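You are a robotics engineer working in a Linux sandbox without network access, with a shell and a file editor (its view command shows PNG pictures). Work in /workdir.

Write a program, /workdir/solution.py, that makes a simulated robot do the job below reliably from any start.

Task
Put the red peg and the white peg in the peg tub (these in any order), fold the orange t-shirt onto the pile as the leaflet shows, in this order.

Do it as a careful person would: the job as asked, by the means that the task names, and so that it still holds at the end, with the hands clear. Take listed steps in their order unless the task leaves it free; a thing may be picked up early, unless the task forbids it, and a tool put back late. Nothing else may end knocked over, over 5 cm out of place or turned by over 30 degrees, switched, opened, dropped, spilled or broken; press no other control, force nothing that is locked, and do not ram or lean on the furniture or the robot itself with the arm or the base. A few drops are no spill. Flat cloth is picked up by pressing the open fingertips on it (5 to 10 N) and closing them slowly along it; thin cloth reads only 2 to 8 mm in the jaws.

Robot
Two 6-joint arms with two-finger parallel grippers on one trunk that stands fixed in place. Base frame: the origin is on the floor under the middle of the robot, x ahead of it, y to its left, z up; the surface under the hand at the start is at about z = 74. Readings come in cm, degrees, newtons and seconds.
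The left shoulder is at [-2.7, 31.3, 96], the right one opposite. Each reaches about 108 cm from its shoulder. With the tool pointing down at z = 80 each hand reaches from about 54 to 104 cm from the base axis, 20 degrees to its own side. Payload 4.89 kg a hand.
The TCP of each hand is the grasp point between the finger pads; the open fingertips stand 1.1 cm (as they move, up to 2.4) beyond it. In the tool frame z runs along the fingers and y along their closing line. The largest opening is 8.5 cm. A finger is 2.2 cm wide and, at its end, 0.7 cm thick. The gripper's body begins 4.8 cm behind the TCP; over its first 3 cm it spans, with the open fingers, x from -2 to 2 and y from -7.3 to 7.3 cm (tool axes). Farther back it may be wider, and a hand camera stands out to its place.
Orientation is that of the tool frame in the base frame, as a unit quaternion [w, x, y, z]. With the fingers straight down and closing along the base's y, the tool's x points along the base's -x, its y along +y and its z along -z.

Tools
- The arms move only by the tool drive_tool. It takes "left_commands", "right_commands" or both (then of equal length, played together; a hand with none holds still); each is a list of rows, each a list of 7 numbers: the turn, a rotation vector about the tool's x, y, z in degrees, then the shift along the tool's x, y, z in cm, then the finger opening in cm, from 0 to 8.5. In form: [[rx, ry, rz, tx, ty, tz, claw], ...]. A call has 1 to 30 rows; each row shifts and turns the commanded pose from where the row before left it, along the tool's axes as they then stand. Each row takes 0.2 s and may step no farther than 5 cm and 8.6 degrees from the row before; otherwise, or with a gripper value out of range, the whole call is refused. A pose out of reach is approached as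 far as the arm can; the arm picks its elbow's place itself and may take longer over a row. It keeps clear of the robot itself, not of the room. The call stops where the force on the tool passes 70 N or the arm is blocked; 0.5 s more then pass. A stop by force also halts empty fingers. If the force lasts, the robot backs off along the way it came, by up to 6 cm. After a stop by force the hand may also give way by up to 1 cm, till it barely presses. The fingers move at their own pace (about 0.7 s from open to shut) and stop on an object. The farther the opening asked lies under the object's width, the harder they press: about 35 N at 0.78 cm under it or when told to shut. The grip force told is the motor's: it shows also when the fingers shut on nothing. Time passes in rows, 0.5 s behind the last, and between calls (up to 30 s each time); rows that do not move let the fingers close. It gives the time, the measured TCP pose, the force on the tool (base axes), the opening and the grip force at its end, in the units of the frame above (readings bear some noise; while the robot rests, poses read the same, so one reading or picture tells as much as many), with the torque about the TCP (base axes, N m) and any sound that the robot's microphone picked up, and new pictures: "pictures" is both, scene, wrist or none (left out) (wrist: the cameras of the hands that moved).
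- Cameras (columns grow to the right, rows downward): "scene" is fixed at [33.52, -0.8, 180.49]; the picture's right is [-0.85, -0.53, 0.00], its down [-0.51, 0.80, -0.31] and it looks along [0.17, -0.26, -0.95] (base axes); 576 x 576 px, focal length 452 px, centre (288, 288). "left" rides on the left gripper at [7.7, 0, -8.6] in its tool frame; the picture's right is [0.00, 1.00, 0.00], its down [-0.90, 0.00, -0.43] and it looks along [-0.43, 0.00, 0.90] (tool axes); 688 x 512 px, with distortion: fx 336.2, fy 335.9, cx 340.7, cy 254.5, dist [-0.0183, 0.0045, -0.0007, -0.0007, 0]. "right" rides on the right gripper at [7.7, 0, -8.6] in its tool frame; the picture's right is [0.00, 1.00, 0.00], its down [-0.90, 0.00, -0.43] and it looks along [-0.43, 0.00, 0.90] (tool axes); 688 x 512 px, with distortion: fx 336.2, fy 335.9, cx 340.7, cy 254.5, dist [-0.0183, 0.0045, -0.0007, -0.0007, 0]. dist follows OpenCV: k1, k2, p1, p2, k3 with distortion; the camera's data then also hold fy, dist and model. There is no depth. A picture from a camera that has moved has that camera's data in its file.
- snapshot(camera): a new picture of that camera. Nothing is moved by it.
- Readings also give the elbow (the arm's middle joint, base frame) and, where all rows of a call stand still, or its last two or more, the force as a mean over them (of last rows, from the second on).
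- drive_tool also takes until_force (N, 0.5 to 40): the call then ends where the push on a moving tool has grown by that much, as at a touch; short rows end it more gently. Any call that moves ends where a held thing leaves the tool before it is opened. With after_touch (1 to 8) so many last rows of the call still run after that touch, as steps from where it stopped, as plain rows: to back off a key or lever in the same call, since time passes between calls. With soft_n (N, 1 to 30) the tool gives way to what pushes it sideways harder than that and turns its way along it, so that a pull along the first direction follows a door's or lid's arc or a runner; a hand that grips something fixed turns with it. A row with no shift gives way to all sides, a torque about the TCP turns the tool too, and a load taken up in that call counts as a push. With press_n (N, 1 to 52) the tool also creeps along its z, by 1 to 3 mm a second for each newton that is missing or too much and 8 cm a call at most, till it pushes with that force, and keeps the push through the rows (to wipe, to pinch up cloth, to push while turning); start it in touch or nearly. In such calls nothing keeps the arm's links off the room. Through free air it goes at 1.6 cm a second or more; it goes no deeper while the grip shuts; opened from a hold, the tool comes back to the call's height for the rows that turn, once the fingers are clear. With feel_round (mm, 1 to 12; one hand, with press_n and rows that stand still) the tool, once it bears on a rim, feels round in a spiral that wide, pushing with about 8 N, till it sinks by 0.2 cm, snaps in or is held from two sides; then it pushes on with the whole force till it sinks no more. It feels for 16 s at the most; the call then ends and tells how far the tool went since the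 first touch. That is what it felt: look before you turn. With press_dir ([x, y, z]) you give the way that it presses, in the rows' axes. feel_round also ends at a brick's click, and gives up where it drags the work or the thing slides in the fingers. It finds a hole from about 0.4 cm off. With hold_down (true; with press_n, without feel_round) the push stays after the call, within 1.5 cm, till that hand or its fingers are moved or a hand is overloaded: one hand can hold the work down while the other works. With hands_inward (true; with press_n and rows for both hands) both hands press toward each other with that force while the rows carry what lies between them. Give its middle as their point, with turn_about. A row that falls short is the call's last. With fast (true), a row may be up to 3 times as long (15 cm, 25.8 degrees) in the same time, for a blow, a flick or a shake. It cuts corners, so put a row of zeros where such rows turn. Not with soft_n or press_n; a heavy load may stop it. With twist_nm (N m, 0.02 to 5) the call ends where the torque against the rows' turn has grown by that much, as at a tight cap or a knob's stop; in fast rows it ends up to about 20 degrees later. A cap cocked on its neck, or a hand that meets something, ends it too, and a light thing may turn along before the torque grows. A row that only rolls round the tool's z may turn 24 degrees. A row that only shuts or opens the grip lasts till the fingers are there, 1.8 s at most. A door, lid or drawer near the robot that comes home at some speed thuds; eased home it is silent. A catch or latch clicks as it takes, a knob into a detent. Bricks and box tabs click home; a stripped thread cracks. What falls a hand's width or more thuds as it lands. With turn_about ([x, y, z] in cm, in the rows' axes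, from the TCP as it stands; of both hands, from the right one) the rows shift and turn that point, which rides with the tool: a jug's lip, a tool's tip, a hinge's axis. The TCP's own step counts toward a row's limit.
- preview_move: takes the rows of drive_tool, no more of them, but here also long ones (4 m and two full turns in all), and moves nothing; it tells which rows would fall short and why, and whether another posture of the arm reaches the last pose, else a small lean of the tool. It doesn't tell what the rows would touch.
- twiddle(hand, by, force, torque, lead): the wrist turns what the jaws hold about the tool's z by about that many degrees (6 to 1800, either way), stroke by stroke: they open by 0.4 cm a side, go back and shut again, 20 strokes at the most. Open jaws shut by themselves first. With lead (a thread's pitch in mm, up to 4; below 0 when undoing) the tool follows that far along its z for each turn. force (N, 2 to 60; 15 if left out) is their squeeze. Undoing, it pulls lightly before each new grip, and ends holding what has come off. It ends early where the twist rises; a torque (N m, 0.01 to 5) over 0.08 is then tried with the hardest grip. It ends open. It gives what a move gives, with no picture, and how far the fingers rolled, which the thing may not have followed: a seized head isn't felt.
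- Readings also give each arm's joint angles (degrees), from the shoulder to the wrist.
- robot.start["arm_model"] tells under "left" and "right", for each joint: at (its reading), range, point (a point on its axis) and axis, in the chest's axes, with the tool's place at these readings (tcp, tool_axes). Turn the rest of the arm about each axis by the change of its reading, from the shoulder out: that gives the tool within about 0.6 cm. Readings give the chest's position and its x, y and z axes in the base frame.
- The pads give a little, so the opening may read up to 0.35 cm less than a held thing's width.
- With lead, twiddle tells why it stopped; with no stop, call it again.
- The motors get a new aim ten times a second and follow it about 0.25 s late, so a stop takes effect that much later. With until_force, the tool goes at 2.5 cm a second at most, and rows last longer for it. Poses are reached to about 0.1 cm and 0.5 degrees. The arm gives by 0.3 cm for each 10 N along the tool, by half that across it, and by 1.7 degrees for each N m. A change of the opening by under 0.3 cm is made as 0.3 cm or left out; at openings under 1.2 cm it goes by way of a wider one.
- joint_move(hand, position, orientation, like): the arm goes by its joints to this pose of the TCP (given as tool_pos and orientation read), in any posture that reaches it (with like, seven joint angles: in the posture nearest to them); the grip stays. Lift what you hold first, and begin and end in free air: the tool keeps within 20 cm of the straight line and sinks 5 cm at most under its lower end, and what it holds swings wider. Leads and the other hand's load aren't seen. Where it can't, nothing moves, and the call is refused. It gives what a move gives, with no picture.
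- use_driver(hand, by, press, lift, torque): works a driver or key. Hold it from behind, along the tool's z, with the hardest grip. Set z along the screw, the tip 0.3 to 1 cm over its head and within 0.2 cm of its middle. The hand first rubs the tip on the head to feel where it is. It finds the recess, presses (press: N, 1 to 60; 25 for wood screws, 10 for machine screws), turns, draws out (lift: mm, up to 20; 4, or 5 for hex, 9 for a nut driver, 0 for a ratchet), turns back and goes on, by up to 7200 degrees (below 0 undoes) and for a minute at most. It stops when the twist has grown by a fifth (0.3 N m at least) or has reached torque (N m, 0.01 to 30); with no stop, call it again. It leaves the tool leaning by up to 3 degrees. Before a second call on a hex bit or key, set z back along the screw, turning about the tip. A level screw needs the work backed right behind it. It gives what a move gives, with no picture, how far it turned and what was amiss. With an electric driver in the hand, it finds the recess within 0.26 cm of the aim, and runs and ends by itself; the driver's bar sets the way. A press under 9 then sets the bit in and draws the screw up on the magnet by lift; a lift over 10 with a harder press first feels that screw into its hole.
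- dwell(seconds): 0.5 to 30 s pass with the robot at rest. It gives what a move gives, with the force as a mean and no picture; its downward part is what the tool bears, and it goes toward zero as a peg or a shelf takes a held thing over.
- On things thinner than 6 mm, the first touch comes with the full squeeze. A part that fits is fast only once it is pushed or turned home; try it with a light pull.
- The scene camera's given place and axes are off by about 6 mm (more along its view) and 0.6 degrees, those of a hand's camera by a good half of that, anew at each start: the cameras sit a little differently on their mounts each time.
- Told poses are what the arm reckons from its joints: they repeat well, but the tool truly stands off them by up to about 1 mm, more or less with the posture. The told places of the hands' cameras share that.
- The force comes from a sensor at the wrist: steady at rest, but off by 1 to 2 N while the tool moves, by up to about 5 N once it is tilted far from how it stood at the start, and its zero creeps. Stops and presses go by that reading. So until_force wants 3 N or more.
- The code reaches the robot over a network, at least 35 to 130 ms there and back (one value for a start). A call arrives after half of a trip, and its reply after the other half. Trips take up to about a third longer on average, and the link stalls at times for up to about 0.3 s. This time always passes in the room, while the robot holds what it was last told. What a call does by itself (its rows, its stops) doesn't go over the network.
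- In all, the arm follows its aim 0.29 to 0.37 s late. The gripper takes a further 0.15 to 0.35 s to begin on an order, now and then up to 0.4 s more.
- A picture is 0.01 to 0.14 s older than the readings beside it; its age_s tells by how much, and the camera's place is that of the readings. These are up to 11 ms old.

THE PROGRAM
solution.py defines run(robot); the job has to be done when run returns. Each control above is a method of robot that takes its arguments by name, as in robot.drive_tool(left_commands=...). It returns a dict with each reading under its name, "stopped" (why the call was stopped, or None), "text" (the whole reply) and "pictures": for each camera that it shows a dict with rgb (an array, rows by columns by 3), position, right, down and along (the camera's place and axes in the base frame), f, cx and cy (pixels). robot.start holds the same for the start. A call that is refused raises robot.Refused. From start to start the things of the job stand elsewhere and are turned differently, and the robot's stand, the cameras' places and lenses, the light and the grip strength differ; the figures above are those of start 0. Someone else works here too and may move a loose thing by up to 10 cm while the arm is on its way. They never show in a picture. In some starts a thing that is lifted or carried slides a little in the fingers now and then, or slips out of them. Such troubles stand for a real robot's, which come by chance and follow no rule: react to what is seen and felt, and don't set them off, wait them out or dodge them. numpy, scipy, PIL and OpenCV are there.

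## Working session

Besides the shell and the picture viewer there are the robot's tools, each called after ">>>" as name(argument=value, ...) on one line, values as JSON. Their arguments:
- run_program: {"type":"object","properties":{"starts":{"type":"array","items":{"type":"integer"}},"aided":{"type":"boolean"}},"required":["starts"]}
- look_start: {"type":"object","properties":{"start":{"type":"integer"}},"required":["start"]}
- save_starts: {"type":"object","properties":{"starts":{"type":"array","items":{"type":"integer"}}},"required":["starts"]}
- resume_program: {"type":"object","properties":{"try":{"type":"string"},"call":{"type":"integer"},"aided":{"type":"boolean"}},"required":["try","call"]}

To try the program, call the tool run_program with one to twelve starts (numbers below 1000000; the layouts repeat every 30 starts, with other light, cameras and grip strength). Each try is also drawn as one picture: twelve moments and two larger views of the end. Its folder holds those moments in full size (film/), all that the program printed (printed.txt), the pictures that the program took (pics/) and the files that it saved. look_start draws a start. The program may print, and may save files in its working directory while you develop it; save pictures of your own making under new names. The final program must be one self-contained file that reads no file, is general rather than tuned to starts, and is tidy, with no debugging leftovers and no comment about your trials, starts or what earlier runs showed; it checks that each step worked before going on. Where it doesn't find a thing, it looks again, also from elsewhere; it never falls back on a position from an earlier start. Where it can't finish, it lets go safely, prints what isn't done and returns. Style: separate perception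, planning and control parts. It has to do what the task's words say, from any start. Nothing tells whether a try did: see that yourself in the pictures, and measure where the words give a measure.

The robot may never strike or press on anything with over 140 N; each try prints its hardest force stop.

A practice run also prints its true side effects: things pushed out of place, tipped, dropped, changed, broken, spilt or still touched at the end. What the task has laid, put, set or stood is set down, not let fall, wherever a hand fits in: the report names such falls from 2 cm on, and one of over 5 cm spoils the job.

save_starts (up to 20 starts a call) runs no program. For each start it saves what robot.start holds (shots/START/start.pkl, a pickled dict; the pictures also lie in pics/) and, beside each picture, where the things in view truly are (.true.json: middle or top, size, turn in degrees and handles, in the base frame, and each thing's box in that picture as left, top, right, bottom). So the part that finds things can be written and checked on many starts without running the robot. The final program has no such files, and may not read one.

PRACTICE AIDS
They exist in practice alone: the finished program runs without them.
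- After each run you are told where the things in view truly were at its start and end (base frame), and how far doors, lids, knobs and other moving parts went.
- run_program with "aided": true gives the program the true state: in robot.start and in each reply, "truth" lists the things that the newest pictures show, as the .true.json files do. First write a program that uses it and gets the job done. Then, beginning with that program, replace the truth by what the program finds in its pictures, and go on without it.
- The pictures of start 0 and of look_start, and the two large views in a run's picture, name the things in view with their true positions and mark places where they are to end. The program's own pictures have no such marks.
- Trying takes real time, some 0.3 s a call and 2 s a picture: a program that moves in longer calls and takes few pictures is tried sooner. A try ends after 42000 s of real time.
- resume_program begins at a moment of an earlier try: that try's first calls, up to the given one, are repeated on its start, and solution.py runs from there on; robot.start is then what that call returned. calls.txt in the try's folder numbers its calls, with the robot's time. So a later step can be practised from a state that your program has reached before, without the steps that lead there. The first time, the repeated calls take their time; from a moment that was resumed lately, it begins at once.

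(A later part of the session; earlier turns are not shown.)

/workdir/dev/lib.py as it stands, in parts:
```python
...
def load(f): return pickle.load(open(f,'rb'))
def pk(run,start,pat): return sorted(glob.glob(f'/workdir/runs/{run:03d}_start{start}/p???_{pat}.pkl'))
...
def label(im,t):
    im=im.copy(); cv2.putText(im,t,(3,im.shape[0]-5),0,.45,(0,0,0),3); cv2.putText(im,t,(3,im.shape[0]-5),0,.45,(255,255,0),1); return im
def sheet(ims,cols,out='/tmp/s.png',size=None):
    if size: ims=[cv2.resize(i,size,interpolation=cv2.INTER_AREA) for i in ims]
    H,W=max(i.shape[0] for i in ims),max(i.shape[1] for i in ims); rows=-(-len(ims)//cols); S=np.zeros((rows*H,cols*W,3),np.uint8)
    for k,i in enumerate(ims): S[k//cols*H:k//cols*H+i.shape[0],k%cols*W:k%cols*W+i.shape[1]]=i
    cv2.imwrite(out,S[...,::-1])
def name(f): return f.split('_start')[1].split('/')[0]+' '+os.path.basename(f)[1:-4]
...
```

```bash
cd /workdir; for r in 012_start124 012_start130 013_start163 013_start168; do echo "== $r"; awk '/plan s5/{p=1} p' runs/$r/log.txt | grep -v "truth s5x[01]" | head -34 | sed -e "s/real=[0-9]* //" -e "s/'corners'.*'top_z'/top/" | cut -c1-210; done
```

```text
== 012_start124
   plan s5 2.5 cost 18.3 pen 0 {'l': [9.1, 29.8, 90.9], 'r': [22.4, 29.8, 90.9]} 15.4s
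  t=280.6 n=26   l:[9.2, 29.7, 7.3, 3.9, 13.1, -13.0] w=4.64 F=[0.1, 0.5, 0.8] r:[22.6, 29.8, 7.6, 0.5, -15.7, -14.0] w=4.64 F=[1.3, -0.4, -0.8]
  t=281.9 n=3   l:[9.2, 29.8, 1.4, 4.1, 13.1, -13.0] w=4.64 F=[-0.6, 0.2, 0.7] r:[22.3, 29.8, 1.2, 0.9, -15.8, -14.3] w=4.64 F=[1.2, -0.5, -0.5]
   picture 62 s5x0 left
   picture 63 s5x0 right
  t=284.9 n=9 {'press_n': 7}  l:[9.2, 29.7, 0.6, 4.2, 13.4, -13.2] w=0.49 F=[0.1, 1.0, 7.4] r:[22.1, 29.6, 0.6, 0.9, -15.9, -14.3] w=0.72 F=[-1.4, -3.0, 11.9]
   picture 64 s5x1 left
   picture 65 s5x1 right
  t=287.6 n=8   l:[9.5, 12.8, 14.8, 0.9, 11.6, -4.2] w=0.43 F=[0.4, 0.7, 0.3] r:[22.7, 13.2, 14.5, 1.3, -16.1, -4.7] w=0.67 F=[0.7, -0.1, -0.7]
   picture 66 s5hang scene
   truth s5hang {'centre': [16.9, 13.7, 7.6], top: 91.3, 'own_corners': [[26.2, 14.2, 3.4], [27.5, 12.3, 13.4], [18.1, 15.4, 2.5], [17.8, 13.9, 8.5]], 'lies_open': 0.1, 'neck': [28.0, 15.5, 7.6]}
   picture 67 s5hang left
   truth s5hang {'centre': [16.9, 13.7, 7.6], top: 91.3, 'own_corners': [[26.2, 14.2, 3.4], [27.5, 12.3, 13.4], [18.1, 15.4, 2.5], [17.8, 13.8, 8.5]], 'lies_open': 0.1, 'neck': [28.0, 15.3, 7.5]}
  t=289.8 n=3   l:[6.6, 6.0, 13.3, 2.3, 12.2, -1.4] w=0.43 F=[0.5, 1.0, -0.2] r:[19.7, 7.3, 13.0, 3.0, -15.9, -2.6] w=0.67 F=[0.8, 0.0, -0.3]
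   picture 68 s5hang scene
   truth s5hang {'centre': [13.9, 9.1, 6.7], top: 89.8, 'own_corners': [[23.2, 10.9, 2.8], [24.6, 6.8, 11.8], [15.4, 12.2, 2.9], [14.9, 8.2, 7.1]], 'lies_open': 0.13, 'neck': [24.9, 10.0, 6.2]}
   picture 69 s5hang left
   truth s5hang {'centre': [13.9, 9.1, 6.7], top: 89.8, 'own_corners': [[23.2, 10.9, 2.8], [24.6, 6.8, 11.8], [15.4, 12.1, 2.9], [14.9, 8.2, 7.1]], 'lies_open': 0.13, 'neck': [24.9, 10.0, 6.2]}
  t=291.8 n=6   l:[7.6, -13.5, 10.7, 0.8, 11.7, 3.6] w=0.43 F=[0.2, 0.9, 0.0] r:[20.9, -12.6, 10.7, 3.1, -15.8, 2.3] w=0.67 F=[0.4, -0.2, -1.0]
   picture 70 s5hang scene
   truth s5hang {'centre': [14.8, -6.7, 6.9], top: 87.5, 'own_corners': [[24.7, -2.4, 4.9], [25.8, -12.5, 9.4], [16.6, -1.5, 4.9], [16.2, -7.3, 7.2]], 'lies_open': 0.23, 'neck': [25.6, -6.6, 6.0]}
   picture 71 s5hang left
   truth s5hang {'centre': [14.8, -6.7, 6.9], top: 87.5, 'own_corners': [[24.7, -2.4, 4.9], [25.8, -12.5, 9.4], [16.6, -1.4, 4.9], [16.2, -7.3, 7.2]], 'lies_open': 0.23, 'neck': [25.6, -6.5, 6.1]}
  t=293.1 n=2   l:[8.0, -17.9, 6.1, -0.5, 12.4, 4.9] w=0.43 F=[0.5, 0.4, 0.0] r:[21.1, -17.1, 6.1, 3.5, -16.5, 4.2] w=0.67 F=[0.4, 0.0, -0.6]
  t=295.7 n=2   l:[8.0, -17.9, 6.1, -0.5, 12.4, 4.9] w=2.55 F=[0.0, -0.5, 0.1] r:[21.1, -17.1, 6.1, 3.5, -16.5, 4.2] w=2.49 F=[1.2, 0.1, -1.3]
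  t=297.0 n=3   l:[8.1, -22.1, 6.1, -0.5, 11.8, 4.4] w=2.55 F=[0.6, 0.5, 0.5] r:[21.3, -21.0, 6.1, 2.9, -16.3, 4.3] w=2.49 F=[1.3, -0.3, -1.1]
   picture 72 s5x2 left
   truth s5x2 {'centre': [15.0, -10.6, 5.4], top: 81.7, 'own_corners': [[24.8, -5.4, 5.1], [26.0, -16.8, 5.2], [16.8, -4.7, 5.8], [16.4, -11.0, 6.0]], 'lies_open': 0.29, 'neck': [25.7, -10.5, 4.4]}
   picture 73 s5x2 right
   truth s5x2 {'centre': [15.0, -10.6, 5.4], top: 81.8, 'own_corners': [[24.8, -5.4, 5.1], [26.0, -16.8, 5.2], [16.8, -4.7, 5.8], [16.4, -11.0, 6.0]], 'lies_open': 0.29, 'neck': [25.7, -10.5, 4.4]}
  t=298.6 n=2   l:[8.1, -22.1, 6.1, -0.0, 11.8, 4.5] w=3.65 F=[0.3, 0.4, -0.3] r:[21.3, -21.0, 6.1, 2.9, -16.5, 3.8] w=3.57 F=[1.7, -0.3, -0.5]
  t=299.7 n=2   l:[8.1, -22.1, 13.1, -0.0, 11.8, 4.5] w=3.65 F=[0.0, 0.3, -0.3] r:[21.3, -21.1, 13.1, 2.9, -16.4, 3.7] w=3.57 F=[1.4, -0.7, -1.1]
  t=307.1 n=30   l:[13.9, 82.0, 36.2, 35.6, 0.1, 0.0] w=3.65 F=[-0.9, -0.3, 0.2] r:[20.9, -13.1, 36.0, 12.7, -0.0, 0.2] w=8.53 F=[1.2, -0.7, 0.3]
  t=308.6 n=3   l:[14.9, 95.5, 38.6, 39.8, 0.1, 0.1] w=3.65 F=[-0.2, 0.2, 0.4] r:[20.7, -10.6, 38.3, 14.0, -9.2, -2.3] w=8.53 F=[1.3, -0.8, -0.4]
== 012_start130
   plan s5 2.5 cost 35.6 pen 0 {'r': [15.2, 31.8, 91.7]} 1.0s
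  t=304.3 n=27   l:[-15.7, 80.6, 38.0, 40.3, 0.4, -0.1] w=8.51 F=[0.1, -0.6, 0.1] r:[15.6, 31.6, 7.3, 11.7, 38.3, -6.4] w=5.6 F=[0.5, 2.2, 1.1]
  t=306.3 n=2   r:[15.1, 31.7, 1.5, 11.7, 37.6, -6.1] w=5.63 F=[0.3, 2.4, 1.0]
   picture 66 s5x0 right
  t=310.0 n=9 {'press_n': 7}  r:[15.5, 28.8, 0.6, 11.6, 38.2, -6.2] w=0.72 F=[0.7, 1.8, 5.1]
   picture 67 s5x1 right
  t=313.4 n=8   r:[15.7, 14.1, 14.7, 1.7, 23.6, 7.5] w=0.68 F=[0.6, 1.3, 0.4]
   picture 68 s5hang scene
   truth s5hang {'centre': [13.6, 14.6, 8.1], top: 92.6, 'own_corners': [[24.2, 16.7, 3.0], [22.5, 15.4, 9.8], [14.7, 13.7, 6.3], [12.1, 14.9, 5.1]], 'lies_open': 0.11, 'neck': [20.4, 19.7, 5.5]}
   picture 69 s5hang right
   truth s5hang {'centre': [13.6, 14.6, 8.1], top: 92.6, 'own_corners': [[24.2, 16.6, 3.0], [22.5, 15.3, 9.8], [14.7, 13.7, 6.3], [12.1, 15.0, 5.1]], 'lies_open': 0.11, 'neck': [20.4, 19.6, 5.5]}
  t=315.1 n=3   r:[12.6, 7.3, 13.7, 0.5, 19.6, 13.4] w=0.68 F=[0.7, 1.2, 0.7]
   picture 70 s5hang scene
   truth s5hang {'centre': [10.2, 9.4, 7.4], top: 91.9, 'own_corners': [[20.5, 11.9, 2.0], [18.8, 8.3, 7.9], [11.0, 8.2, 5.3], [8.5, 10.1, 4.4]], 'lies_open': 0.13, 'neck': [17.5, 13.7, 5.3]}
   picture 71 s5hang right
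   truth s5hang {'centre': [10.2, 9.4, 7.4], top: 91.9, 'own_corners': [[20.5, 11.9, 2.1], [18.8, 8.2, 7.9], [11.0, 8.2, 5.3], [8.5, 10.1, 4.4]], 'lies_open': 0.13, 'neck': [17.5, 13.7, 5.3]}
  t=317.4 n=6   r:[13.6, -12.3, 10.7, -4.9, 22.1, 21.9] w=0.68 F=[0.5, 1.5, 1.0]
   picture 72 s5hang scene
   truth s5hang {'centre': [10.8, -5.8, 6.4], top: 89.7, 'own_corners': [[20.1, -0.7, 2.4], [19.9, -9.2, 5.5], [11.5, -5.2, 5.9], [8.6, -2.4, 3.2]], 'lies_open': 0.21, 'neck': [20.0, -3.9, 4.8]}
   picture 73 s5hang right
   truth s5hang {'centre': [10.8, -5.8, 6.4], top: 89.7, 'own_corners': [[20.1, -0.7, 2.4], [19.9, -9.2, 5.5], [11.5, -5.2, 5.9], [8.6, -2.4, 3.2]], 'lies_open': 0.21, 'neck': [20.0, -3.9, 4.8]}
  t=319.8 n=2   r:[14.0, -16.8, 6.1, -6.7, 23.0, 24.8] w=0.68 F=[0.6, 1.9, 1.4]
  t=322.4 n=2   r:[14.0, -16.8, 6.1, -6.7, 23.0, 24.8] w=2.48 F=[0.8, 1.3, 1.5]
  t=323.8 n=3   r:[14.2, -20.6, 6.1, -6.7, 23.0, 25.0] w=2.48 F=[1.0, 1.1, 1.6]
   picture 74 s5x2 right
   truth s5x2 {'centre': [10.7, -9.5, 4.9], top: 86.0, 'own_corners': [[19.7, -2.5, 2.8], [20.6, -11.3, 4.9], [11.8, -8.3, 5.2], [8.5, -4.8, 4.1]], 'lies_open': 0.26, 'neck': [20.3, -6.3, 4.7]}
  t=325.5 n=2   r:[14.2, -20.6, 6.1, -6.8, 23.1, 25.4] w=3.6 F=[0.8, 1.5, 1.6]
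  t=326.6 n=2   r:[14.2, -20.6, 13.1, -6.8, 23.1, 25.4] w=3.6 F=[1.3, 0.9, 1.2]
  t=329.8 n=10   l:[-15.6, 80.8, 38.0, 40.7, 0.0, 0.3] w=8.51 F=[0.5, -0.7, 0.1] r:[12.2, -11.5, 41.2, 20.8, -0.0, -0.4] w=8.51 F=[0.0, -0.7, 0.0]
   picture 75 s5 right
   truth s5 {'centre': [10.7, -9.5, 4.9], top: 86.0, 'own_corners': [[19.7, -2.5, 2.8], [20.6, -11.3, 4.9], [11.8, -8.3, 5.2], [8.5, -4.8, 4.1]], 'lies_open': 0.26, 'neck': [20.3, -6.3, 4.7]}
MEAS s5 [2.9, -9.1] -1.8 len 19.5 
     left [8.9, 10.0, 10.6, 8.9, 0.4] 
     right [-6.3, -11.0, -10.4, -9.3, -7.6]
== 013_start163
   plan s5 2.5 cost 48.1 pen 24.5 {'l': [7.7, 30.4, 92.3], 'r': [20.7, 31.4, 92.3]} 12.4s
  t=282.0 n=24   l:[7.7, 30.4, 7.5, 8.9, 29.9, -9.4] w=4.65 F=[0.0, 1.0, 0.1] r:[20.6, 31.7, 7.4, 2.5, 0.5, -13.3] w=4.65 F=[0.2, -0.7, 0.3]
  t=283.4 n=3   l:[7.7, 30.4, 1.3, 8.9, 30.0, -9.5] w=4.65 F=[0.0, 0.4, 0.5] r:[20.8, 31.4, 1.4, 2.0, 0.5, -14.0] w=4.65 F=[-0.2, -0.6, 0.8]
   picture 64 s5x0 left
   picture 65 s5x0 right
  t=287.2 n=9 {'press_n': 7}  l:[8.2, 30.2, 0.5, 8.9, 30.0, -9.9] w=0.32 F=[0.0, -1.3, 8.3] r:[20.8, 31.3, 0.5, 2.1, 0.7, -14.2] w=0.48 F=[-0.8, -0.3, 6.9]
   picture 66 s5x1 left
   picture 67 s5x1 right
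  t=288.8 n=3   l:[7.9, 25.3, 8.6, 6.4, 29.4, -13.7] w=0.32 F=[0.4, 0.7, -1.0] r:[20.9, 26.1, 8.8, 2.2, 0.2, -10.0] w=0.37 F=[-0.2, -0.5, 0.2]
   picture 68 s5hang scene
   truth s5hang {'centre': [15.1, 21.2, 3.1], top: 84.3, 'own_corners': [[25.2, 17.8, 0.7], [24.9, 25.2, 3.5], [16.6, 19.8, 1.0], [17.6, 25.0, 2.4]], 'lies_open': 0.22, 'neck': [26.4, 23.4, 1.0]}
   picture 69 s5hang left
   truth s5hang {'centre': [15.1, 21.2, 3.1], top: 84.3, 'own_corners': [[25.2, 17.8, 0.7], [24.9, 25.1, 3.5], [16.6, 19.8, 1.0], [17.6, 25.0, 2.4]], 'lies_open': 0.22, 'neck': [26.4, 23.4, 1.0]}
  t=291.4 n=8   l:[4.5, 11.9, 14.9, 3.9, 29.6, -19.7] w=0.32 F=[0.5, 0.3, -0.3] r:[17.4, 12.5, 15.0, 4.5, 0.4, -4.6] w=0.37 F=[0.2, -0.2, -0.2]
   picture 70 s5hang scene
   truth s5hang {'centre': [11.6, 12.0, 6.7], top: 90.6, 'own_corners': [[20.3, 16.5, 0.9], [21.1, 12.7, 9.6], [12.4, 13.8, 3.2], [13.7, 13.3, 8.2]], 'lies_open': 0.13, 'neck': [22.0, 15.6, 5.8]}
   picture 71 s5hang left
   truth s5hang {'centre': [11.6, 12.1, 6.7], top: 90.6, 'own_corners': [[20.3, 16.5, 1.0], [21.1, 12.6, 9.5], [12.4, 13.8, 3.2], [13.7, 13.3, 8.2]], 'lies_open': 0.13, 'neck': [22.0, 15.8, 5.9]}
  t=295.1 n=9   l:[6.3, -14.4, 10.7, -1.0, 27.7, -28.8] w=0.32 F=[0.8, 1.3, -0.1] r:[19.4, -13.9, 10.8, 4.1, -0.2, 2.9] w=0.37 F=[-0.2, 0.2, -0.1]
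   picture 72 s5hang scene
   truth s5hang {'centre': [12.0, -6.9, 5.9], top: 86.5, 'own_corners': [[20.4, 1.2, 1.9], [22.5, -9.5, 7.6], [13.5, -3.3, 4.9], [15.6, -7.8, 6.6]], 'lies_open': 0.24, 'neck': [22.6, -5.1, 5.4]}
   picture 73 s5hang left
   truth s5hang {'centre': [12.0, -6.9, 5.9], top: 86.5, 'own_corners': [[20.4, 1.2, 1.9], [22.5, -9.5, 7.6], [13.5, -3.3, 4.9], [15.6, -7.8, 6.6]], 'lies_open': 0.24, 'neck': [22.6, -5.1, 5.4]}
  t=296.4 n=2   l:[6.6, -19.0, 6.2, -2.6, 26.6, -31.0] w=0.32 F=[0.5, 1.3, 0.4] r:[19.6, -18.4, 6.1, 4.1, -0.4, 5.3] w=0.37 F=[-0.3, 0.3, -0.6]
  t=299.0 n=2   l:[6.6, -19.0, 6.1, -2.6, 26.6, -31.1] w=2.48 F=[0.7, 0.0, 0.8] r:[19.6, -18.4, 6.1, 4.1, -0.4, 5.3] w=2.48 F=[-0.1, -0.2, 0.0]
  t=300.5 n=3   l:[7.0, -22.9, 6.0, -2.7, 30.4, -31.0] w=2.53 F=[0.0, 1.1, -0.2] r:[20.0, -22.5, 6.0, 4.2, -0.4, 4.7] w=2.48 F=[-0.2, 0.8, -0.1]
   picture 74 s5x2 left
   truth s5x2 {'centre': [11.8, -10.4, 4.9], top: 82.2, 'own_corners': [[20.2, -0.7, 2.5], [22.6, -12.9, 5.3], [13.2, -6.1, 5.2], [15.5, -11.0, 5.9]], 'lies_open': 0.29, 'neck': [22.3, -8.0, 4.5]}
   picture 75 s5x2 right
   truth s5x2 {'centre': [11.8, -10.5, 4.9], top: 82.2, 'own_corners': [[20.2, -0.7, 2.5], [22.6, -12.9, 5.3], [13.2, -6.1, 5.2], [15.5, -11.0, 5.9]], 'lies_open': 0.29, 'neck': [22.3, -8.0, 4.5]}
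  t=302.2 n=2   l:[6.9, -22.9, 6.0, -2.7, 30.4, -31.0] w=3.61 F=[0.2, 1.0, 0.1] r:[20.0, -22.5, 6.1, 4.2, -0.4, 4.7] w=3.56 F=[0.1, 0.1, -0.2]
  t=303.4 n=2   l:[6.9, -22.9, 13.1, -2.7, 30.4, -31.0] w=3.61 F=[0.5, 0.8, -0.1] r:[20.0, -22.5, 13.0, 4.1, -0.3, 4.7] w=3.56 F=[-0.7, -0.2, -0.5]
  t=311.2 n=30   l:[-7.3, 79.6, 34.2, 33.6, 0.1, -0.4] w=3.61 F=[-0.3, -0.1, -0.1] r:[19.7, -15.6, 35.1, 4.1, -0.2, 0.2] w=8.51 F=[-0.1, -0.2, -0.5]
  t=313.1 n=5   l:[-10.4, 100.8, 37.5, 40.2, 0.2, -0.4] w=3.61 F=[-0.5, -0.6, -0.2] r:[19.7, -11.9, 38.4, 4.0, -10.0, -0.4] w=8.51 F=[0.2, -0.5, -1.2]
== 013_start168
   plan s5 2.5 cost 17.5 pen 0.0 {'l': [11.2, 5.0, -73.7], 'r': [25.1, 10.5, -73.7]} 9.4s
  t=443.1 n=28   l:[11.3, 5.1, 7.4, 16.5, 7.7, 16.8] w=4.59 F=[-0.5, 0.1, 0.5] r:[24.8, 10.5, 7.6, -163.5, -0.1, 14.6] w=4.65 F=[1.6, 0.1, -0.1]
  t=444.6 n=3   l:[11.2, 5.0, 1.3, 16.0, 7.7, 16.7] w=4.59 F=[0.2, 0.7, 0.8] r:[25.0, 10.5, 1.3, 196.5, -0.1, 14.6] w=4.65 F=[1.7, -0.6, 0.2]
   picture 83 s5x0 left
   picture 84 s5x0 right
  t=447.9 n=9 {'press_n': 7}  l:[11.3, 5.3, 0.6, 16.0, 7.8, 17.2] w=0.81 F=[1.1, 2.4, 9.2] r:[25.0, 10.9, 0.5, 196.5, -0.4, 15.1] w=0.84 F=[1.9, 1.4, 9.9]
   picture 85 s5x1 left
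   picture 86 s5x1 right
  t=452.2 n=16   l:[5.1, -28.8, 7.4, -1.2, 12.0, 11.9] w=0.69 F=[0.2, 0.4, -0.1] r:[19.6, -27.8, 7.3, 178.8, 0.7, 11.9] w=0.81 F=[1.3, 0.4, -0.3]
   picture 87 s5hang scene
   truth s5hang {'centre': [11.9, -21.7, 5.9], top: 84.3, 'own_corners': [[20.8, -25.0, 5.2], [20.7, -16.2, 5.4], [15.1, -18.9, 5.3], [16.8, -23.5, 5.5]], 'lies_open': 0.26, 'neck': [23.8, -23.7, 4.7]}
   picture 88 s5hang left
   truth s5hang {'centre': [11.9, -21.7, 5.9], top: 84.3, 'own_corners': [[20.8, -25.0, 5.2], [20.7, -16.2, 5.4], [15.1, -18.9, 5.3], [16.8, -23.5, 5.5]], 'lies_open': 0.26, 'neck': [23.8, -23.7, 4.7]}
  t=455.1 n=9   l:[4.8, -22.3, 15.0, -5.5, 12.7, 3.3] w=0.69 F=[-0.3, 0.1, 0.3] r:[19.6, -23.9, 15.0, 174.4, 0.2, 4.8] w=0.81 F=[0.9, -0.4, -0.5]
   picture 89 s5hang scene
   truth s5hang {'centre': [11.9, -23.9, 8.4], top: 91.8, 'own_corners': [[20.6, -24.0, 11.8], [20.4, -25.7, 1.3], [14.8, -24.7, 4.0], [16.3, -23.0, 9.0]], 'lies_open': 0.1, 'neck': [23.5, -24.6, 9.5]}
   picture 90 s5hang left
   truth s5hang {'centre': [11.9, -23.9, 8.4], top: 91.8, 'own_corners': [[20.6, -24.0, 11.8], [20.4, -25.7, 1.3], [14.8, -24.7, 4.1], [16.3, -23.0, 9.0]], 'lies_open': 0.1, 'neck': [23.5, -24.8, 9.6]}
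  t=457.6 n=7   l:[6.4, -6.1, 10.7, -5.7, 11.5, -4.2] w=0.69 F=[0.3, -0.5, 0.7] r:[21.2, -8.9, 10.5, 174.4, -0.0, -3.3] w=0.81 F=[0.6, -0.2, -0.1]
   picture 91 s5hang scene
   truth s5hang {'centre': [12.9, -12.6, 7.2], top: 87.1, 'own_corners': [[22.4, -10.1, 8.0], [20.9, -20.6, 5.5], [15.8, -17.2, 5.5], [17.5, -11.5, 5.5]], 'lies_open': 0.24, 'neck': [24.5, -12.6, 6.1]}
   picture 92 s5hang left
   truth s5hang {'centre': [12.9, -12.6, 7.2], top: 87.1, 'own_corners': [[22.4, -10.1, 8.0], [20.9, -20.6, 5.5], [15.8, -17.2, 5.5], [17.5, -11.5, 5.5]], 'lies_open': 0.24, 'neck': [24.5, -12.6, 6.1]}
  t=459.1 n=2   l:[6.9, -1.6, 6.1, -5.4, 11.7, -6.3] w=0.69 F=[0.8, -0.7, 0.9] r:[21.6, -4.4, 6.2, 174.5, -0.5, -4.9] w=0.81 F=[0.8, -0.4, 0.7]
  t=460.8 n=2   l:[6.9, -1.6, 6.1, -5.4, 11.7, -6.3] w=2.49 F=[0.5, -0.1, 0.7] r:[21.5, -4.4, 6.2, 174.3, -0.5, -4.9] w=2.49 F=[1.2, -0.8, 0.2]
  t=462.2 n=3   l:[7.2, 2.4, 6.1, -5.4, 11.2, -6.0] w=2.49 F=[0.0, -0.1, 0.2] r:[22.0, -0.5, 6.1, 174.3, -0.6, -5.1] w=2.49 F=[1.1, -0.6, 0.2]
   picture 93 s5x2 left
   truth s5x2 {'centre': [13.1, -8.9, 5.0], top: 81.6, 'own_corners': [[22.6, -6.5, 5.4], [20.8, -18.1, 5.5], [15.8, -14.8, 5.5], [17.3, -8.3, 4.7]], 'lies_open': 0.3, 'neck': [24.5, -9.7, 4.3]}
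   picture 94 s5x2 right
   truth s5x2 {'centre': [13.1, -8.9, 5.0], top: 81.6, 'own_corners': [[22.6, -6.5, 5.4], [20.8, -18.1, 5.5], [15.8, -14.8, 5.5], [17.3, -8.3, 4.7]], 'lies_open': 0.3, 'neck': [24.5, -9.7, 4.3]}
  t=464.1 n=2   l:[7.2, 2.4, 6.1, -5.4, 11.2, -6.0] w=3.57 F=[0.0, -0.2, 0.6] r:[22.0, -0.5, 6.1, 174.3, -0.5, -4.9] w=3.6 F=[1.1, -0.6, 0.5]
  t=465.4 n=2   l:[7.2, 2.4, 13.0, -5.4, 11.2, -6.0] w=3.57 F=[0.1, 0.0, 0.5] r:[22.0, -0.5, 13.1, 174.3, -0.5, -4.9] w=3.6 F=[0.8, -0.8, -0.8]
  t=470.5 n=18   l:[-57.2, 31.4, 38.0, 84.6, 0.1, -0.3] w=3.57 F=[0.1, 0.3, 0.4] r:[14.8, -10.2, 41.2, 76.3, -0.3, -0.2] w=8.52 F=[1.2, -0.8, 0.0]
   picture 95 s5 right
```

```bash
cd /workdir; cat > /tmp/a.py <<'E'
from lib import *
ims=[]
def crop(f,c=(14,3,6),r=70):
    p=load(f); d=np.array(c)-p['position']; z=d@p['along']; x=int(p['cx']+p['f']*(d@p['right'])/z); y=int(p['cy']+p['f']*(d@p['down'])/z)
    im=np.pad(p['rgb'],((r,r),(r,r),(0,0)))[y:y+2*r,x:x+2*r]
    return label(cv2.resize(im,(300,300),interpolation=cv2.INTER_CUBIC),name(f))
for run,s in ((12,124),(12,130),(13,163),(13,168)):
    fs=pk(run,s,'s5hang_*')+pk(run,s,'s5x2_*')
    row=[crop(f) if 'scene' in f else label(cv2.resize(load(f)['rgb'],(403,300)),name(f))[:,:403] for f in fs if 'scene' not in f][:5]
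    ims+=row+[np.zeros((300,403,3),np.uint8)]*(5-len(row))
sheet(ims,5)
E
dev/py /tmp/a.py
```

```text
(no output)
```

View /tmp/s.png

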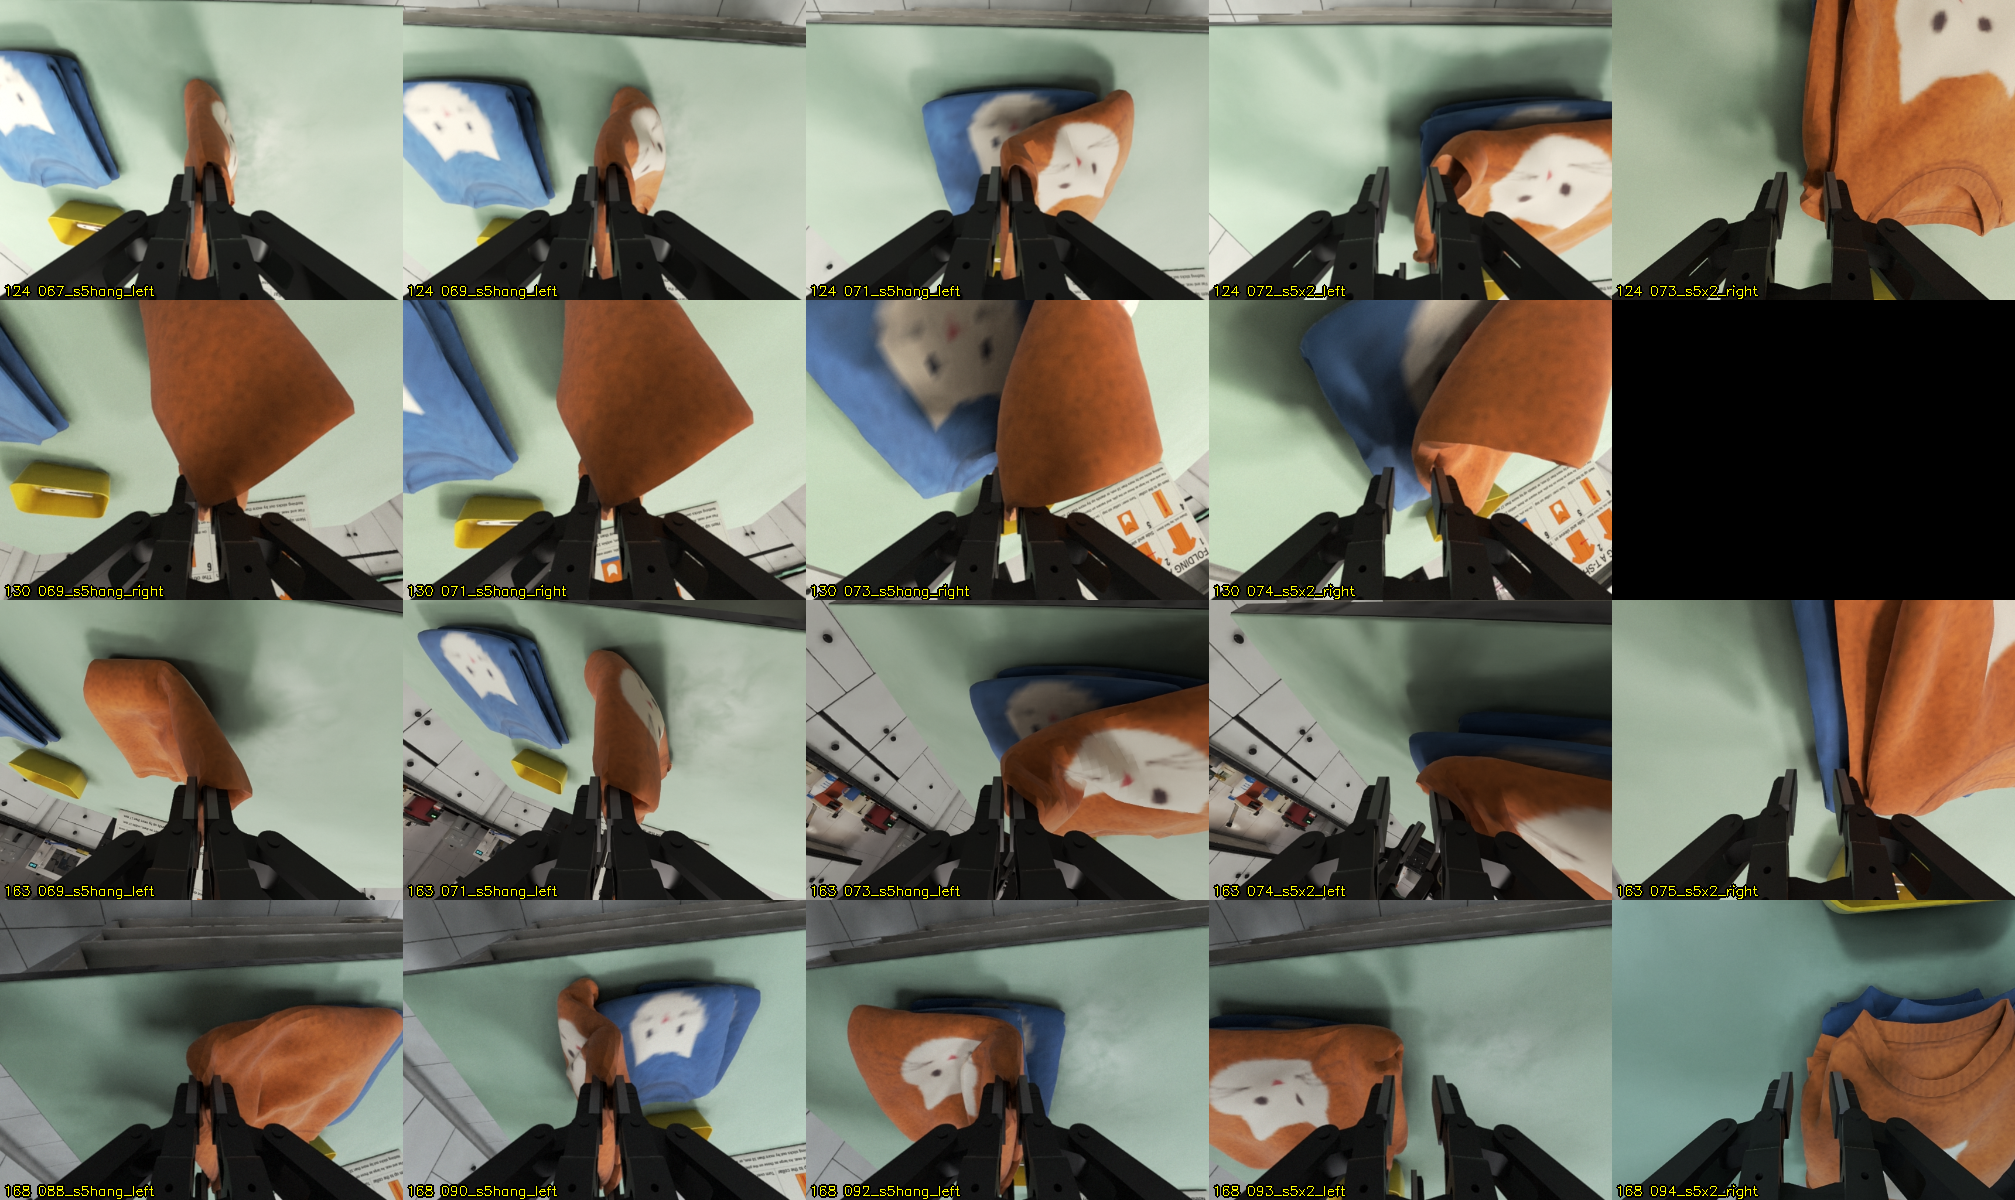

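```bash
cd /workdir; for r in runs/012_* runs/010_*; do echo "== $r $(grep LAYOUT $r/log.txt | cut -c1-150)"; awk '/plan s5/{p=1} p' $r/log.txt | grep -E "plan s5|truth s5(hang)? " | uniq | sed -e "s/'corners'.*'top_z'/top/" -e "s/'lies_open'.*'neck'/neck/" | awk 'NR==1 || NR%2==0' | head -6 | cut -c1-200; done
```

```text
== runs/012_start120 LAYOUT 0 {} frame 0.0 arms [[-19.4, 82.9], [-19.4, -1.1]]
== runs/012_start121 LAYOUT 1 {'scoop': 0, 'out': 15, 'jerk': 1, 'up': 'd'} frame -45.5 arms [[-56.1, -15.1], [3.8, -74.0]]
   plan s5 2.5 cost 10.1 pen 0 {'l': [19.4, 25.5, 82.8]} 0.4s
   truth s5hang {'centre': [15.8, 6.6, 5.9], top: 91.0, 'own_corners': [[26.1, 11.4, 0.7], [25.0, 4.9, 10.7], [13.2, 8.0, 2.5], [16.5, 8.4, 4.2]], neck: [25.5, 8.4, 4.3]}
   truth s5hang {'centre': [14.9, 6.4, 6.1], top: 91.5, 'own_corners': [[26.1, 10.2, 2.1], [23.1, 5.2, 11.3], [12.9, 7.8, 2.7], [16.0, 8.1, 4.7]], neck: [24.6, 6.5, 5.4]}
   truth s5hang {'centre': [15.2, -4.3, 6.0], top: 87.4, 'own_corners': [[27.0, -0.0, 2.4], [23.6, -12.2, 7.5], [13.2, -1.9, 4.7], [16.3, -2.7, 5.3]], neck: [24.9, -5.4, 4.9]}
   truth s5 {'centre': [15.0, -7.4, 5.3], top: 85.5, 'own_corners': [[26.6, -1.0, 3.1], [23.9, -15.4, 5.8], [13.1, -4.8, 4.8], [16.0, -5.5, 5.1]], neck: [25.0, -7.6, 4.8]}
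== runs/012_start122 LAYOUT 2 {'out': 40} frame -45.0 arms [[-55.9, -26.5], [3.5, -85.8]]
== runs/012_start124 LAYOUT 4 {'two': 1, 'out': 5, 'scoop': 0, 'upscoop': 0, 'sidewipe': 1, 'jerk': 1} frame 0.0 arms [[-25.3, 62.2], [-25.3, -21.8]]
   plan s5 2.5 cost 18.3 pen 0 {'l': [9.1, 29.8, 90.9], 'r': [22.4, 29.8, 90.9]} 15.4s
   truth s5hang {'centre': [16.9, 13.7, 7.6], top: 91.3, 'own_corners': [[26.2, 14.2, 3.4], [27.5, 12.3, 13.4], [18.1, 15.4, 2.5], [17.8, 13.9, 8.5]], neck: [28.0, 15.5, 7.6]}
   truth s5hang {'centre': [13.9, 9.1, 6.7], top: 89.8, 'own_corners': [[23.2, 10.9, 2.8], [24.6, 6.8, 11.8], [15.4, 12.2, 2.9], [14.9, 8.2, 7.1]], neck: [24.9, 10.0, 6.2]}
   truth s5hang {'centre': [14.8, -6.7, 6.9], top: 87.5, 'own_corners': [[24.7, -2.4, 4.9], [25.8, -12.5, 9.4], [16.6, -1.5, 4.9], [16.2, -7.3, 7.2]], neck: [25.6, -6.6, 6.0]}
   truth s5 {'centre': [15.0, -10.5, 5.4], top: 81.8, 'own_corners': [[24.8, -5.4, 5.1], [26.0, -16.6, 5.2], [16.8, -4.7, 5.8], [16.4, -11.0, 6.0]], neck: [25.7, -10.4, 4.3]}
== runs/012_start126 LAYOUT 6 {'shares': (0,), 'tilt': 22, 'up': 'd', 'upscoop': 0, 'far': 24} frame 0.0 arms [[-19.8, 65.5], [-19.8, -18.5]]
   plan s5 2.5 cost 24.0 pen 0 {'r': [34.0, 33.9, 96.2]} 0.9s
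   truth s5hang {'centre': [34.9, 17.4, 7.1], top: 91.0, 'own_corners': [[45.9, 20.4, 1.2], [44.6, 17.5, 9.3], [35.4, 17.4, 4.7], [36.1, 17.4, 8.2]], neck: [44.5, 18.1, 5.4]}
   truth s5hang {'centre': [15.2, 12.7, 6.2], top: 89.7, 'own_corners': [[27.0, 18.9, 1.7], [22.1, 6.2, 6.6], [16.2, 14.0, 3.8], [16.5, 12.9, 6.9]], neck: [24.3, 13.5, 4.7]}
   truth s5hang {'centre': [15.2, -2.5, 6.1], top: 88.6, 'own_corners': [[27.6, 4.6, 2.2], [24.2, -8.6, 4.7], [16.7, 0.0, 5.3], [17.4, -2.7, 7.1]], neck: [24.2, -2.5, 4.6]}
   truth s5 {'centre': [15.1, -5.9, 5.3], top: 82.4, 'own_corners': [[27.6, 2.4, 3.2], [24.3, -11.5, 4.5], [16.9, -3.2, 5.3], [17.4, -6.3, 6.3]], neck: [24.3, -5.5, 4.3]}
== runs/012_start130 LAYOUT 10 {'inset': 4.2, 'open': 5.6, 'deep': 3.0} frame -0.5 arms [[-55.1, 47.0], [-54.4, -37.0]]
   plan s5 2.5 cost 35.6 pen 0 {'r': [15.2, 31.8, 91.7]} 1.0s
   truth s5hang {'centre': [13.6, 14.6, 8.1], top: 92.6, 'own_corners': [[24.2, 16.7, 3.0], [22.5, 15.4, 9.8], [14.7, 13.7, 6.3], [12.1, 14.9, 5.1]], neck: [20.4, 19.7, 5.5]}
   truth s5hang {'centre': [10.2, 9.4, 7.4], top: 91.9, 'own_corners': [[20.5, 11.9, 2.0], [18.8, 8.3, 7.9], [11.0, 8.2, 5.3], [8.5, 10.1, 4.4]], neck: [17.5, 13.7, 5.3]}
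   truth s5hang {'centre': [10.8, -5.8, 6.4], top: 89.7, 'own_corners': [[20.1, -0.7, 2.4], [19.9, -9.2, 5.5], [11.5, -5.2, 5.9], [8.6, -2.4, 3.2]], neck: [20.0, -3.9, 4.8]}
   truth s5 {'centre': [10.7, -9.5, 4.9], top: 86.0, 'own_corners': [[19.7, -2.5, 2.8], [20.6, -11.3, 4.9], [11.8, -8.3, 5.2], [8.5, -4.8, 4.1]], neck: [20.3, -6.3, 4.7]}
== runs/012_start132 LAYOUT 12 {'two': 1, 'out': 5, 'apex': 12.5, 'sidewipe': 1, 'jerk': 1} frame 0.0 arms [[-44.6, 44.8], [-44.6, -39.2]]
   plan s5 2.5 cost 26.7 pen 0 {'r': [8.2, 31.9, 89.1], 'l': [21.8, 31.6, 89.1]} 15.1s
   truth s5hang {'centre': [15.3, 13.8, 5.4], top: 88.7, 'own_corners': [[24.0, 18.1, 3.0], [24.9, 13.3, 9.1], [17.3, 15.1, 2.3], [16.4, 16.2, 2.1]], neck: [25.9, 18.1, 2.9]}
   truth s5hang {'centre': [12.2, 8.1, 5.1], top: 88.1, 'own_corners': [[20.4, 13.6, 3.3], [21.8, 7.4, 8.2], [13.8, 10.7, 2.4], [12.7, 11.4, 2.3]], neck: [21.7, 13.9, 3.0]}
   truth s5hang {'centre': [12.6, -6.4, 6.6], top: 87.2, 'own_corners': [[22.0, -2.6, 5.8], [23.0, -9.8, 8.2], [14.4, -3.3, 5.0], [13.7, -2.8, 6.0]], neck: [23.0, -2.5, 5.8]}
== runs/012_start134 LAYOUT 14 {'two': 1, 'out': 5, 'carry': 1, 'shares': (0,), 'up': 'd', 'sidewipe': 1, 'jerk': 1} frame 0.0 arms [[-34.2, 42.4], [-34.2, -41.6]]
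   plan s5 2.5 cost 28.8 pen 0 {'r': [27.6, 30.8, 87.7], 'l': [39.7, 30.2, 87.7]} 6.4s
   truth s5hang {'centre': [33.7, 12.3, 11.1], top: 95.7, 'own_corners': [[43.4, 10.9, 0.2], [45.6, 12.3, 15.5], [35.2, 11.0, 6.8], [33.4, 11.6, 3.9]], neck: [44.2, 13.0, 13.9]}
   truth s5hang {'centre': [13.9, 0.3, 11.3], top: 96.0, 'own_corners': [[23.6, 1.9, 0.2], [25.7, 1.2, 15.9], [15.4, -0.8, 6.9], [13.7, 0.1, 3.8]], neck: [24.2, 1.8, 14.2]}
   truth s5hang {'centre': [14.7, -7.6, 6.6], top: 87.6, 'own_corners': [[23.7, 1.6, 0.2], [26.9, -10.8, 8.4], [16.1, -4.1, 4.7], [13.5, -0.9, 3.3]], neck: [25.4, -9.2, 7.2]}
   truth s5 {'centre': [14.9, -11.0, 4.9], top: 82.1, 'own_corners': [[23.9, -0.1, 0.2], [27.2, -14.6, 5.7], [16.1, -6.3, 4.6], [13.1, -2.5, 4.6]], neck: [25.6, -12.5, 5.2]}
== runs/012_start137 LAYOUT 17 {'apex': 12.5, 'tilt': 8, 'scoop': 0, 'sidewipe': 1} frame 0.0 arms [[-19.8, 30.6], [-19.8, -53.4]]
== runs/012_start140 LAYOUT 20 {'carry': 1, 'shares': (0,), 'tilt': 22, 'scoop': 0} frame 0.0 arms [[-19.6, 95.2], [-19.6, 11.2]]
   plan s5 2.5 cost 15.7 pen 0 {'r': [36.3, 33.2, 72.9]} 0.6s
   truth s5hang {'centre': [30.3, 17.2, 6.6], top: 96.1, 'own_corners': [[37.3, 10.3, 2.5], [35.3, 9.9, 5.7], [33.5, 17.3, 8.7], [32.6, 7.2, 0.1]], neck: [39.9, 22.5, 12.9]}
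   truth s5hang {'centre': [15.2, -3.3, 8.8], top: 99.4, 'own_corners': [[22.9, 8.5, 0.2], [23.2, 4.0, 1.4], [16.2, -9.3, 11.3], [18.9, 9.3, 2.4]], neck: [22.8, -8.6, 16.5]}
   truth s5hang {'centre': [15.1, -5.8, 4.6], top: 86.1, 'own_corners': [[22.9, 8.5, 0.2], [23.3, 3.7, 1.4], [16.2, -12.1, 5.8], [18.8, 9.3, 2.4]], neck: [22.4, -15.0, 4.3]}
   truth s5 {'centre': [15.4, -6.8, 4.1], top: 81.6, 'own_corners': [[22.1, 8.8, 0.3], [23.3, 3.7, 1.4], [16.8, -12.6, 5.4], [17.7, 8.6, 2.8]], neck: [23.9, -15.6, 4.3]}
== runs/012_start145 LAYOUT 25 {'apex': 17, 'tilt': 22, 'sidewipe': 1, 'far': 24, 'upscoop': 0} frame -45.0 arms [[-65.6, -16.9], [-6.2, -76.3]]
   plan s5 2.5 cost 35.5 pen 0 {'l': [19.3, 23.1, 91.1]} 0.4s
   truth s5hang {'centre': [18.4, 5.3, 5.1], top: 92.8, 'own_corners': [[-2.5, 8.4, 0.4], [8.4, 10.9, 1.5], [22.1, 1.4, 5.1], [31.2, 3.4, 1.4]], neck: [30.7, 9.9, 0.8]}
   truth s5hang {'centre': [16.8, 4.5, 5.0], top: 92.8, 'own_corners': [[-2.9, 8.6, -0.7], [7.9, 10.4, 1.0], [20.0, -0.5, 5.5], [30.1, 2.2, 1.3]], neck: [27.7, 7.7, 0.2]}
   truth s5 {'centre': [16.3, -6.6, 3.8], top: 81.9, 'own_corners': [[-2.0, -5.8, -3.6], [7.6, -1.0, 5.3], [20.1, -8.0, 4.5], [28.2, -2.6, 0.2]], neck: [25.9, -1.1, 4.1]}
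== runs/012_start149 LAYOUT 29 {'tilt': 8, 'apex': 13, 'sidewipe': 1} frame -45.0 arms [[-56.0, -8.7], [3.4, -68.1]]
   plan s5 2.5 cost 12.5 pen 0 {'l': [18.3, 34.0, 88.9]} 0.3s
   truth s5hang {'centre': [16.4, 16.0, 5.4], top: 89.7, 'own_corners': [[24.4, 21.0, 2.0], [20.9, 13.8, 12.9], [15.5, 16.6, 5.1], [17.7, 18.6, 4.9]], neck: [27.2, 18.8, 2.7]}
   truth s5hang {'centre': [13.5, 9.8, 5.1], top: 88.9, 'own_corners': [[21.0, 16.4, 2.8], [17.8, 6.4, 12.2], [12.4, 9.4, 4.0], [14.5, 12.2, 4.9]], neck: [23.4, 13.5, 2.6]}
   truth s5hang {'centre': [14.2, -5.1, 6.4], top: 87.4, 'own_corners': [[23.1, -0.2, 5.0], [19.1, -13.4, 10.9], [13.5, -6.1, 5.6], [16.7, -4.2, 6.4]], neck: [24.6, -3.0, 4.9]}
   truth s5 {'centre': [14.5, -8.6, 5.5], top: 85.7, 'own_corners': [[23.9, -3.8, 5.4], [19.1, -18.6, 5.2], [13.8, -9.0, 4.7], [17.3, -7.8, 5.5]], neck: [25.4, -6.4, 4.3]}
== runs/010_start0 LAYOUT 0 {'up': 'a', 'spin': 1, 'tr': 'a', 'scoop': 1, 'spinclose': (0,)} frame 0.5 arms [[-18.9, 81.4], [-19.6, -2.6]]
   plan s5 2.5 cost 16.3 pen 0 {'l': [43.4, 35.4, 365.4], 'r': [43.4, 19.3, 365.4]} 17.3s
   truth s5 {'centre': [33.1, 26.4, 1.3], top: 77.8, 'own_corners': [[42.1, 21.1, 1.1], [41.8, 31.6, 1.2], [34.0, 26.6, 2.0], [35.2, 20.9, 1.1]], neck: [44.9, 27.4, 0.2]}
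   truth s5 {'centre': [33.6, 26.7, 1.2], top: 77.8, 'own_corners': [[42.2, 20.9, 1.1], [42.4, 31.5, 1.1], [34.5, 26.9, 1.9], [35.5, 21.1, 1.1]], neck: [45.5, 27.1, 0.2]}
== runs/010_start1 LAYOUT 1 {'up': 'e', 'spin': 2, 'tr': 'a'} frame -45.0 arms [[-56.1, -16.6], [3.3, -76.0]]
== runs/010_start10 LAYOUT 10 {'up': 'd', 'arc': 11, 'spin': 1, 'tr': 'a', 'press': 7, 'spinclose': (0,)} frame 0.0 arms [[-54.6, 48.4], [-54.6, -35.6]]
== runs/010_start12 LAYOUT 12 {'up': 'e', 'spin': 2, 'tr': 'd', 'trmirror': 0, 'lean': 0} frame -0.5 arms [[-44.2, 44.6], [-43.4, -39.4]]
   plan s5 2.5 cost 6.7 pen 0 {'l': [25.7, 10.1, 313.4], 'r': [7.7, 9.5, 223.4]} 2.1s
   truth s5hang {'centre': [25.2, 3.8, 18.6], top: 104.6, 'own_corners': [[22.7, 17.2, 13.8], [24.8, -9.0, 12.0], [23.8, -1.5, 11.8], [22.9, 6.7, 13.2]], neck: [25.5, 7.6, 5.9]}
   truth s5hang {'centre': [25.1, 3.8, 18.6], top: 104.6, 'own_corners': [[22.6, 16.9, 13.7], [25.1, -9.0, 12.0], [23.6, -0.8, 12.1], [22.7, 6.5, 13.3]], neck: [25.2, 7.6, 5.8]}
== runs/010_start13 LAYOUT 13 {'up': 'a', 'spin': 1, 'tr': 'd', 'trmirror': 0, 'scoop': 1, 'spinclose': (90,), 'press': 7} frame 0.0 arms [[-49.7, 67.0], [-49.7, -17.0]]
   plan s5 2.5 cost 21.4 pen 0 {'l': [40.6, 30.7, 407.5], 'r': [40.9, 14.7, 317.5]} 2.7s
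   truth s5hang {'centre': [30.3, 20.1, 16.4], top: 102.2, 'own_corners': [[31.4, 18.7, 26.3], [23.9, 11.0, 0.4], [27.4, 25.7, 19.6], [31.2, 15.8, 18.9]], neck: [36.2, 22.1, 23.4]}
   truth s5hang {'centre': [30.4, 20.0, 16.3], top: 102.1, 'own_corners': [[31.4, 18.7, 26.3], [28.1, 11.3, 0.3], [27.4, 25.8, 19.6], [31.0, 15.8, 18.8]], neck: [36.1, 22.1, 23.2]}
== runs/010_start17 LAYOUT 17 {'up': 'd', 'mirror': 0, 'spin': 2, 'tr': 'a'} frame 0.0 arms [[-20.2, 34.2], [-20.2, -49.8]]
   plan s5 2.5 cost 7.8 pen 0 {'l': [26.1, 9.8, 273.1], 'r': [8.9, 8.9, 273.1]} 10.3s
   truth s5hang {'centre': [24.4, 1.5, 19.0], top: 103.6, 'own_corners': [[23.7, 10.8, 7.9], [22.5, -10.6, 8.8], [23.9, -3.4, 16.0], [23.5, 5.1, 16.4]], neck: [26.1, 1.3, 8.1]}
   truth s5hang {'centre': [24.2, 1.5, 19.0], top: 103.6, 'own_corners': [[23.2, 10.7, 7.9], [22.3, -10.5, 8.9], [23.6, -3.4, 16.1], [23.4, 5.0, 16.4]], neck: [26.0, 1.3, 8.1]}
== runs/010_start2 LAYOUT 2 {'up': 'd', 'spin': 1, 'tr': 'a'} frame -45.0 arms [[-61.1, -27.0], [-1.7, -86.3]]
== runs/010_start20 LAYOUT 20 {'up': 'e', 'spin': 1, 'tr': 'd', 'spinclose': (90,)} frame 0.5 arms [[-18.8, 96.4], [-19.6, 12.4]]
   plan s5 2.5 cost 47.2 pen 6 {'l': [41.5, 26.6, 398.2], 'r': [38.6, 11.0, 308.2]} 15.0s
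   truth s5hang {'centre': [32.5, 24.2, 10.8], top: 97.6, 'own_corners': [[33.8, 16.2, 22.6], [30.0, 24.2, 21.2], [34.5, 20.0, 10.5], [35.3, 18.4, 1.9]], neck: [41.0, 28.5, 13.2]}
   truth s5hang {'centre': [32.5, 24.3, 10.8], top: 97.6, 'own_corners': [[33.8, 16.2, 22.6], [30.0, 24.2, 21.2], [34.5, 19.9, 10.6], [35.8, 18.5, 1.9]], neck: [40.0, 30.1, 12.8]}
== runs/010_start25 LAYOUT 25 {'up': 'a', 'spin': 1, 'tr': 'b', 'scoop': 1} frame -45.0 arms [[-65.5, -16.0], [-6.1, -75.4]]
== runs/010_start29 LAYOUT 29 {'up': 'd', 'arc': 7, 'spin': 1, 'tr': 'e', 'press': 3} frame -45.5 arms [[-55.8, -9.8], [4.1, -68.7]]
== runs/010_start4 LAYOUT 4 {'up': 'd', 'tr': 'd'} frame 0.0 arms [[-25.5, 64.3], [-25.5, -19.7]]
   plan s5 2.5 cost 44.7 pen 0 {'l': [24.3, 16.3, 226.9], 'r': [23.7, 32.4, 136.9]} 124.2s
   truth s5hang {'centre': [31.8, 5.0, 18.6], top: 104.4, 'own_corners': [[31.9, 18.2, 13.8], [29.7, -4.4, 10.3], [31.1, 1.9, 10.7], [30.5, 9.2, 14.7]], neck: [34.2, 2.7, 5.9]}
   truth s5hang {'centre': [31.8, 5.0, 18.6], top: 104.4, 'own_corners': [[32.0, 18.3, 13.8], [30.0, -4.6, 10.3], [31.2, 1.8, 10.7], [30.6, 9.2, 14.7]], neck: [34.2, 2.7, 5.8]}
== runs/010_start6 LAYOUT 6 {'up': 'b', 'spin': 1, 'tr': 'd', 'trmirror': 0, 'scoop': 1, 'lean': 40, 'press': 2.5, 'spinclose': (0,)} frame 0.5 arms [[-19.2, 63.5], [-19
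   plan s5 2.5 cost 13.0 pen 0 {'l': [41.8, 29.9, 406.1], 'r': [40.8, 15.3, 316.1]} 10.5s
   truth s5hang {'centre': [31.7, 25.8, 12.0], top: 99.3, 'own_corners': [[35.7, 17.6, 20.9], [31.9, 24.8, 22.4], [29.6, 29.8, 17.2], [35.0, 27.9, 0.3]], neck: [37.1, 32.2, 15.8]}
   truth s5hang {'centre': [31.9, 25.7, 12.0], top: 99.3, 'own_corners': [[35.8, 17.5, 20.9], [32.0, 24.8, 22.4], [29.8, 29.8, 17.1], [35.0, 27.9, 0.3]], neck: [37.5, 31.5, 15.8]}
```

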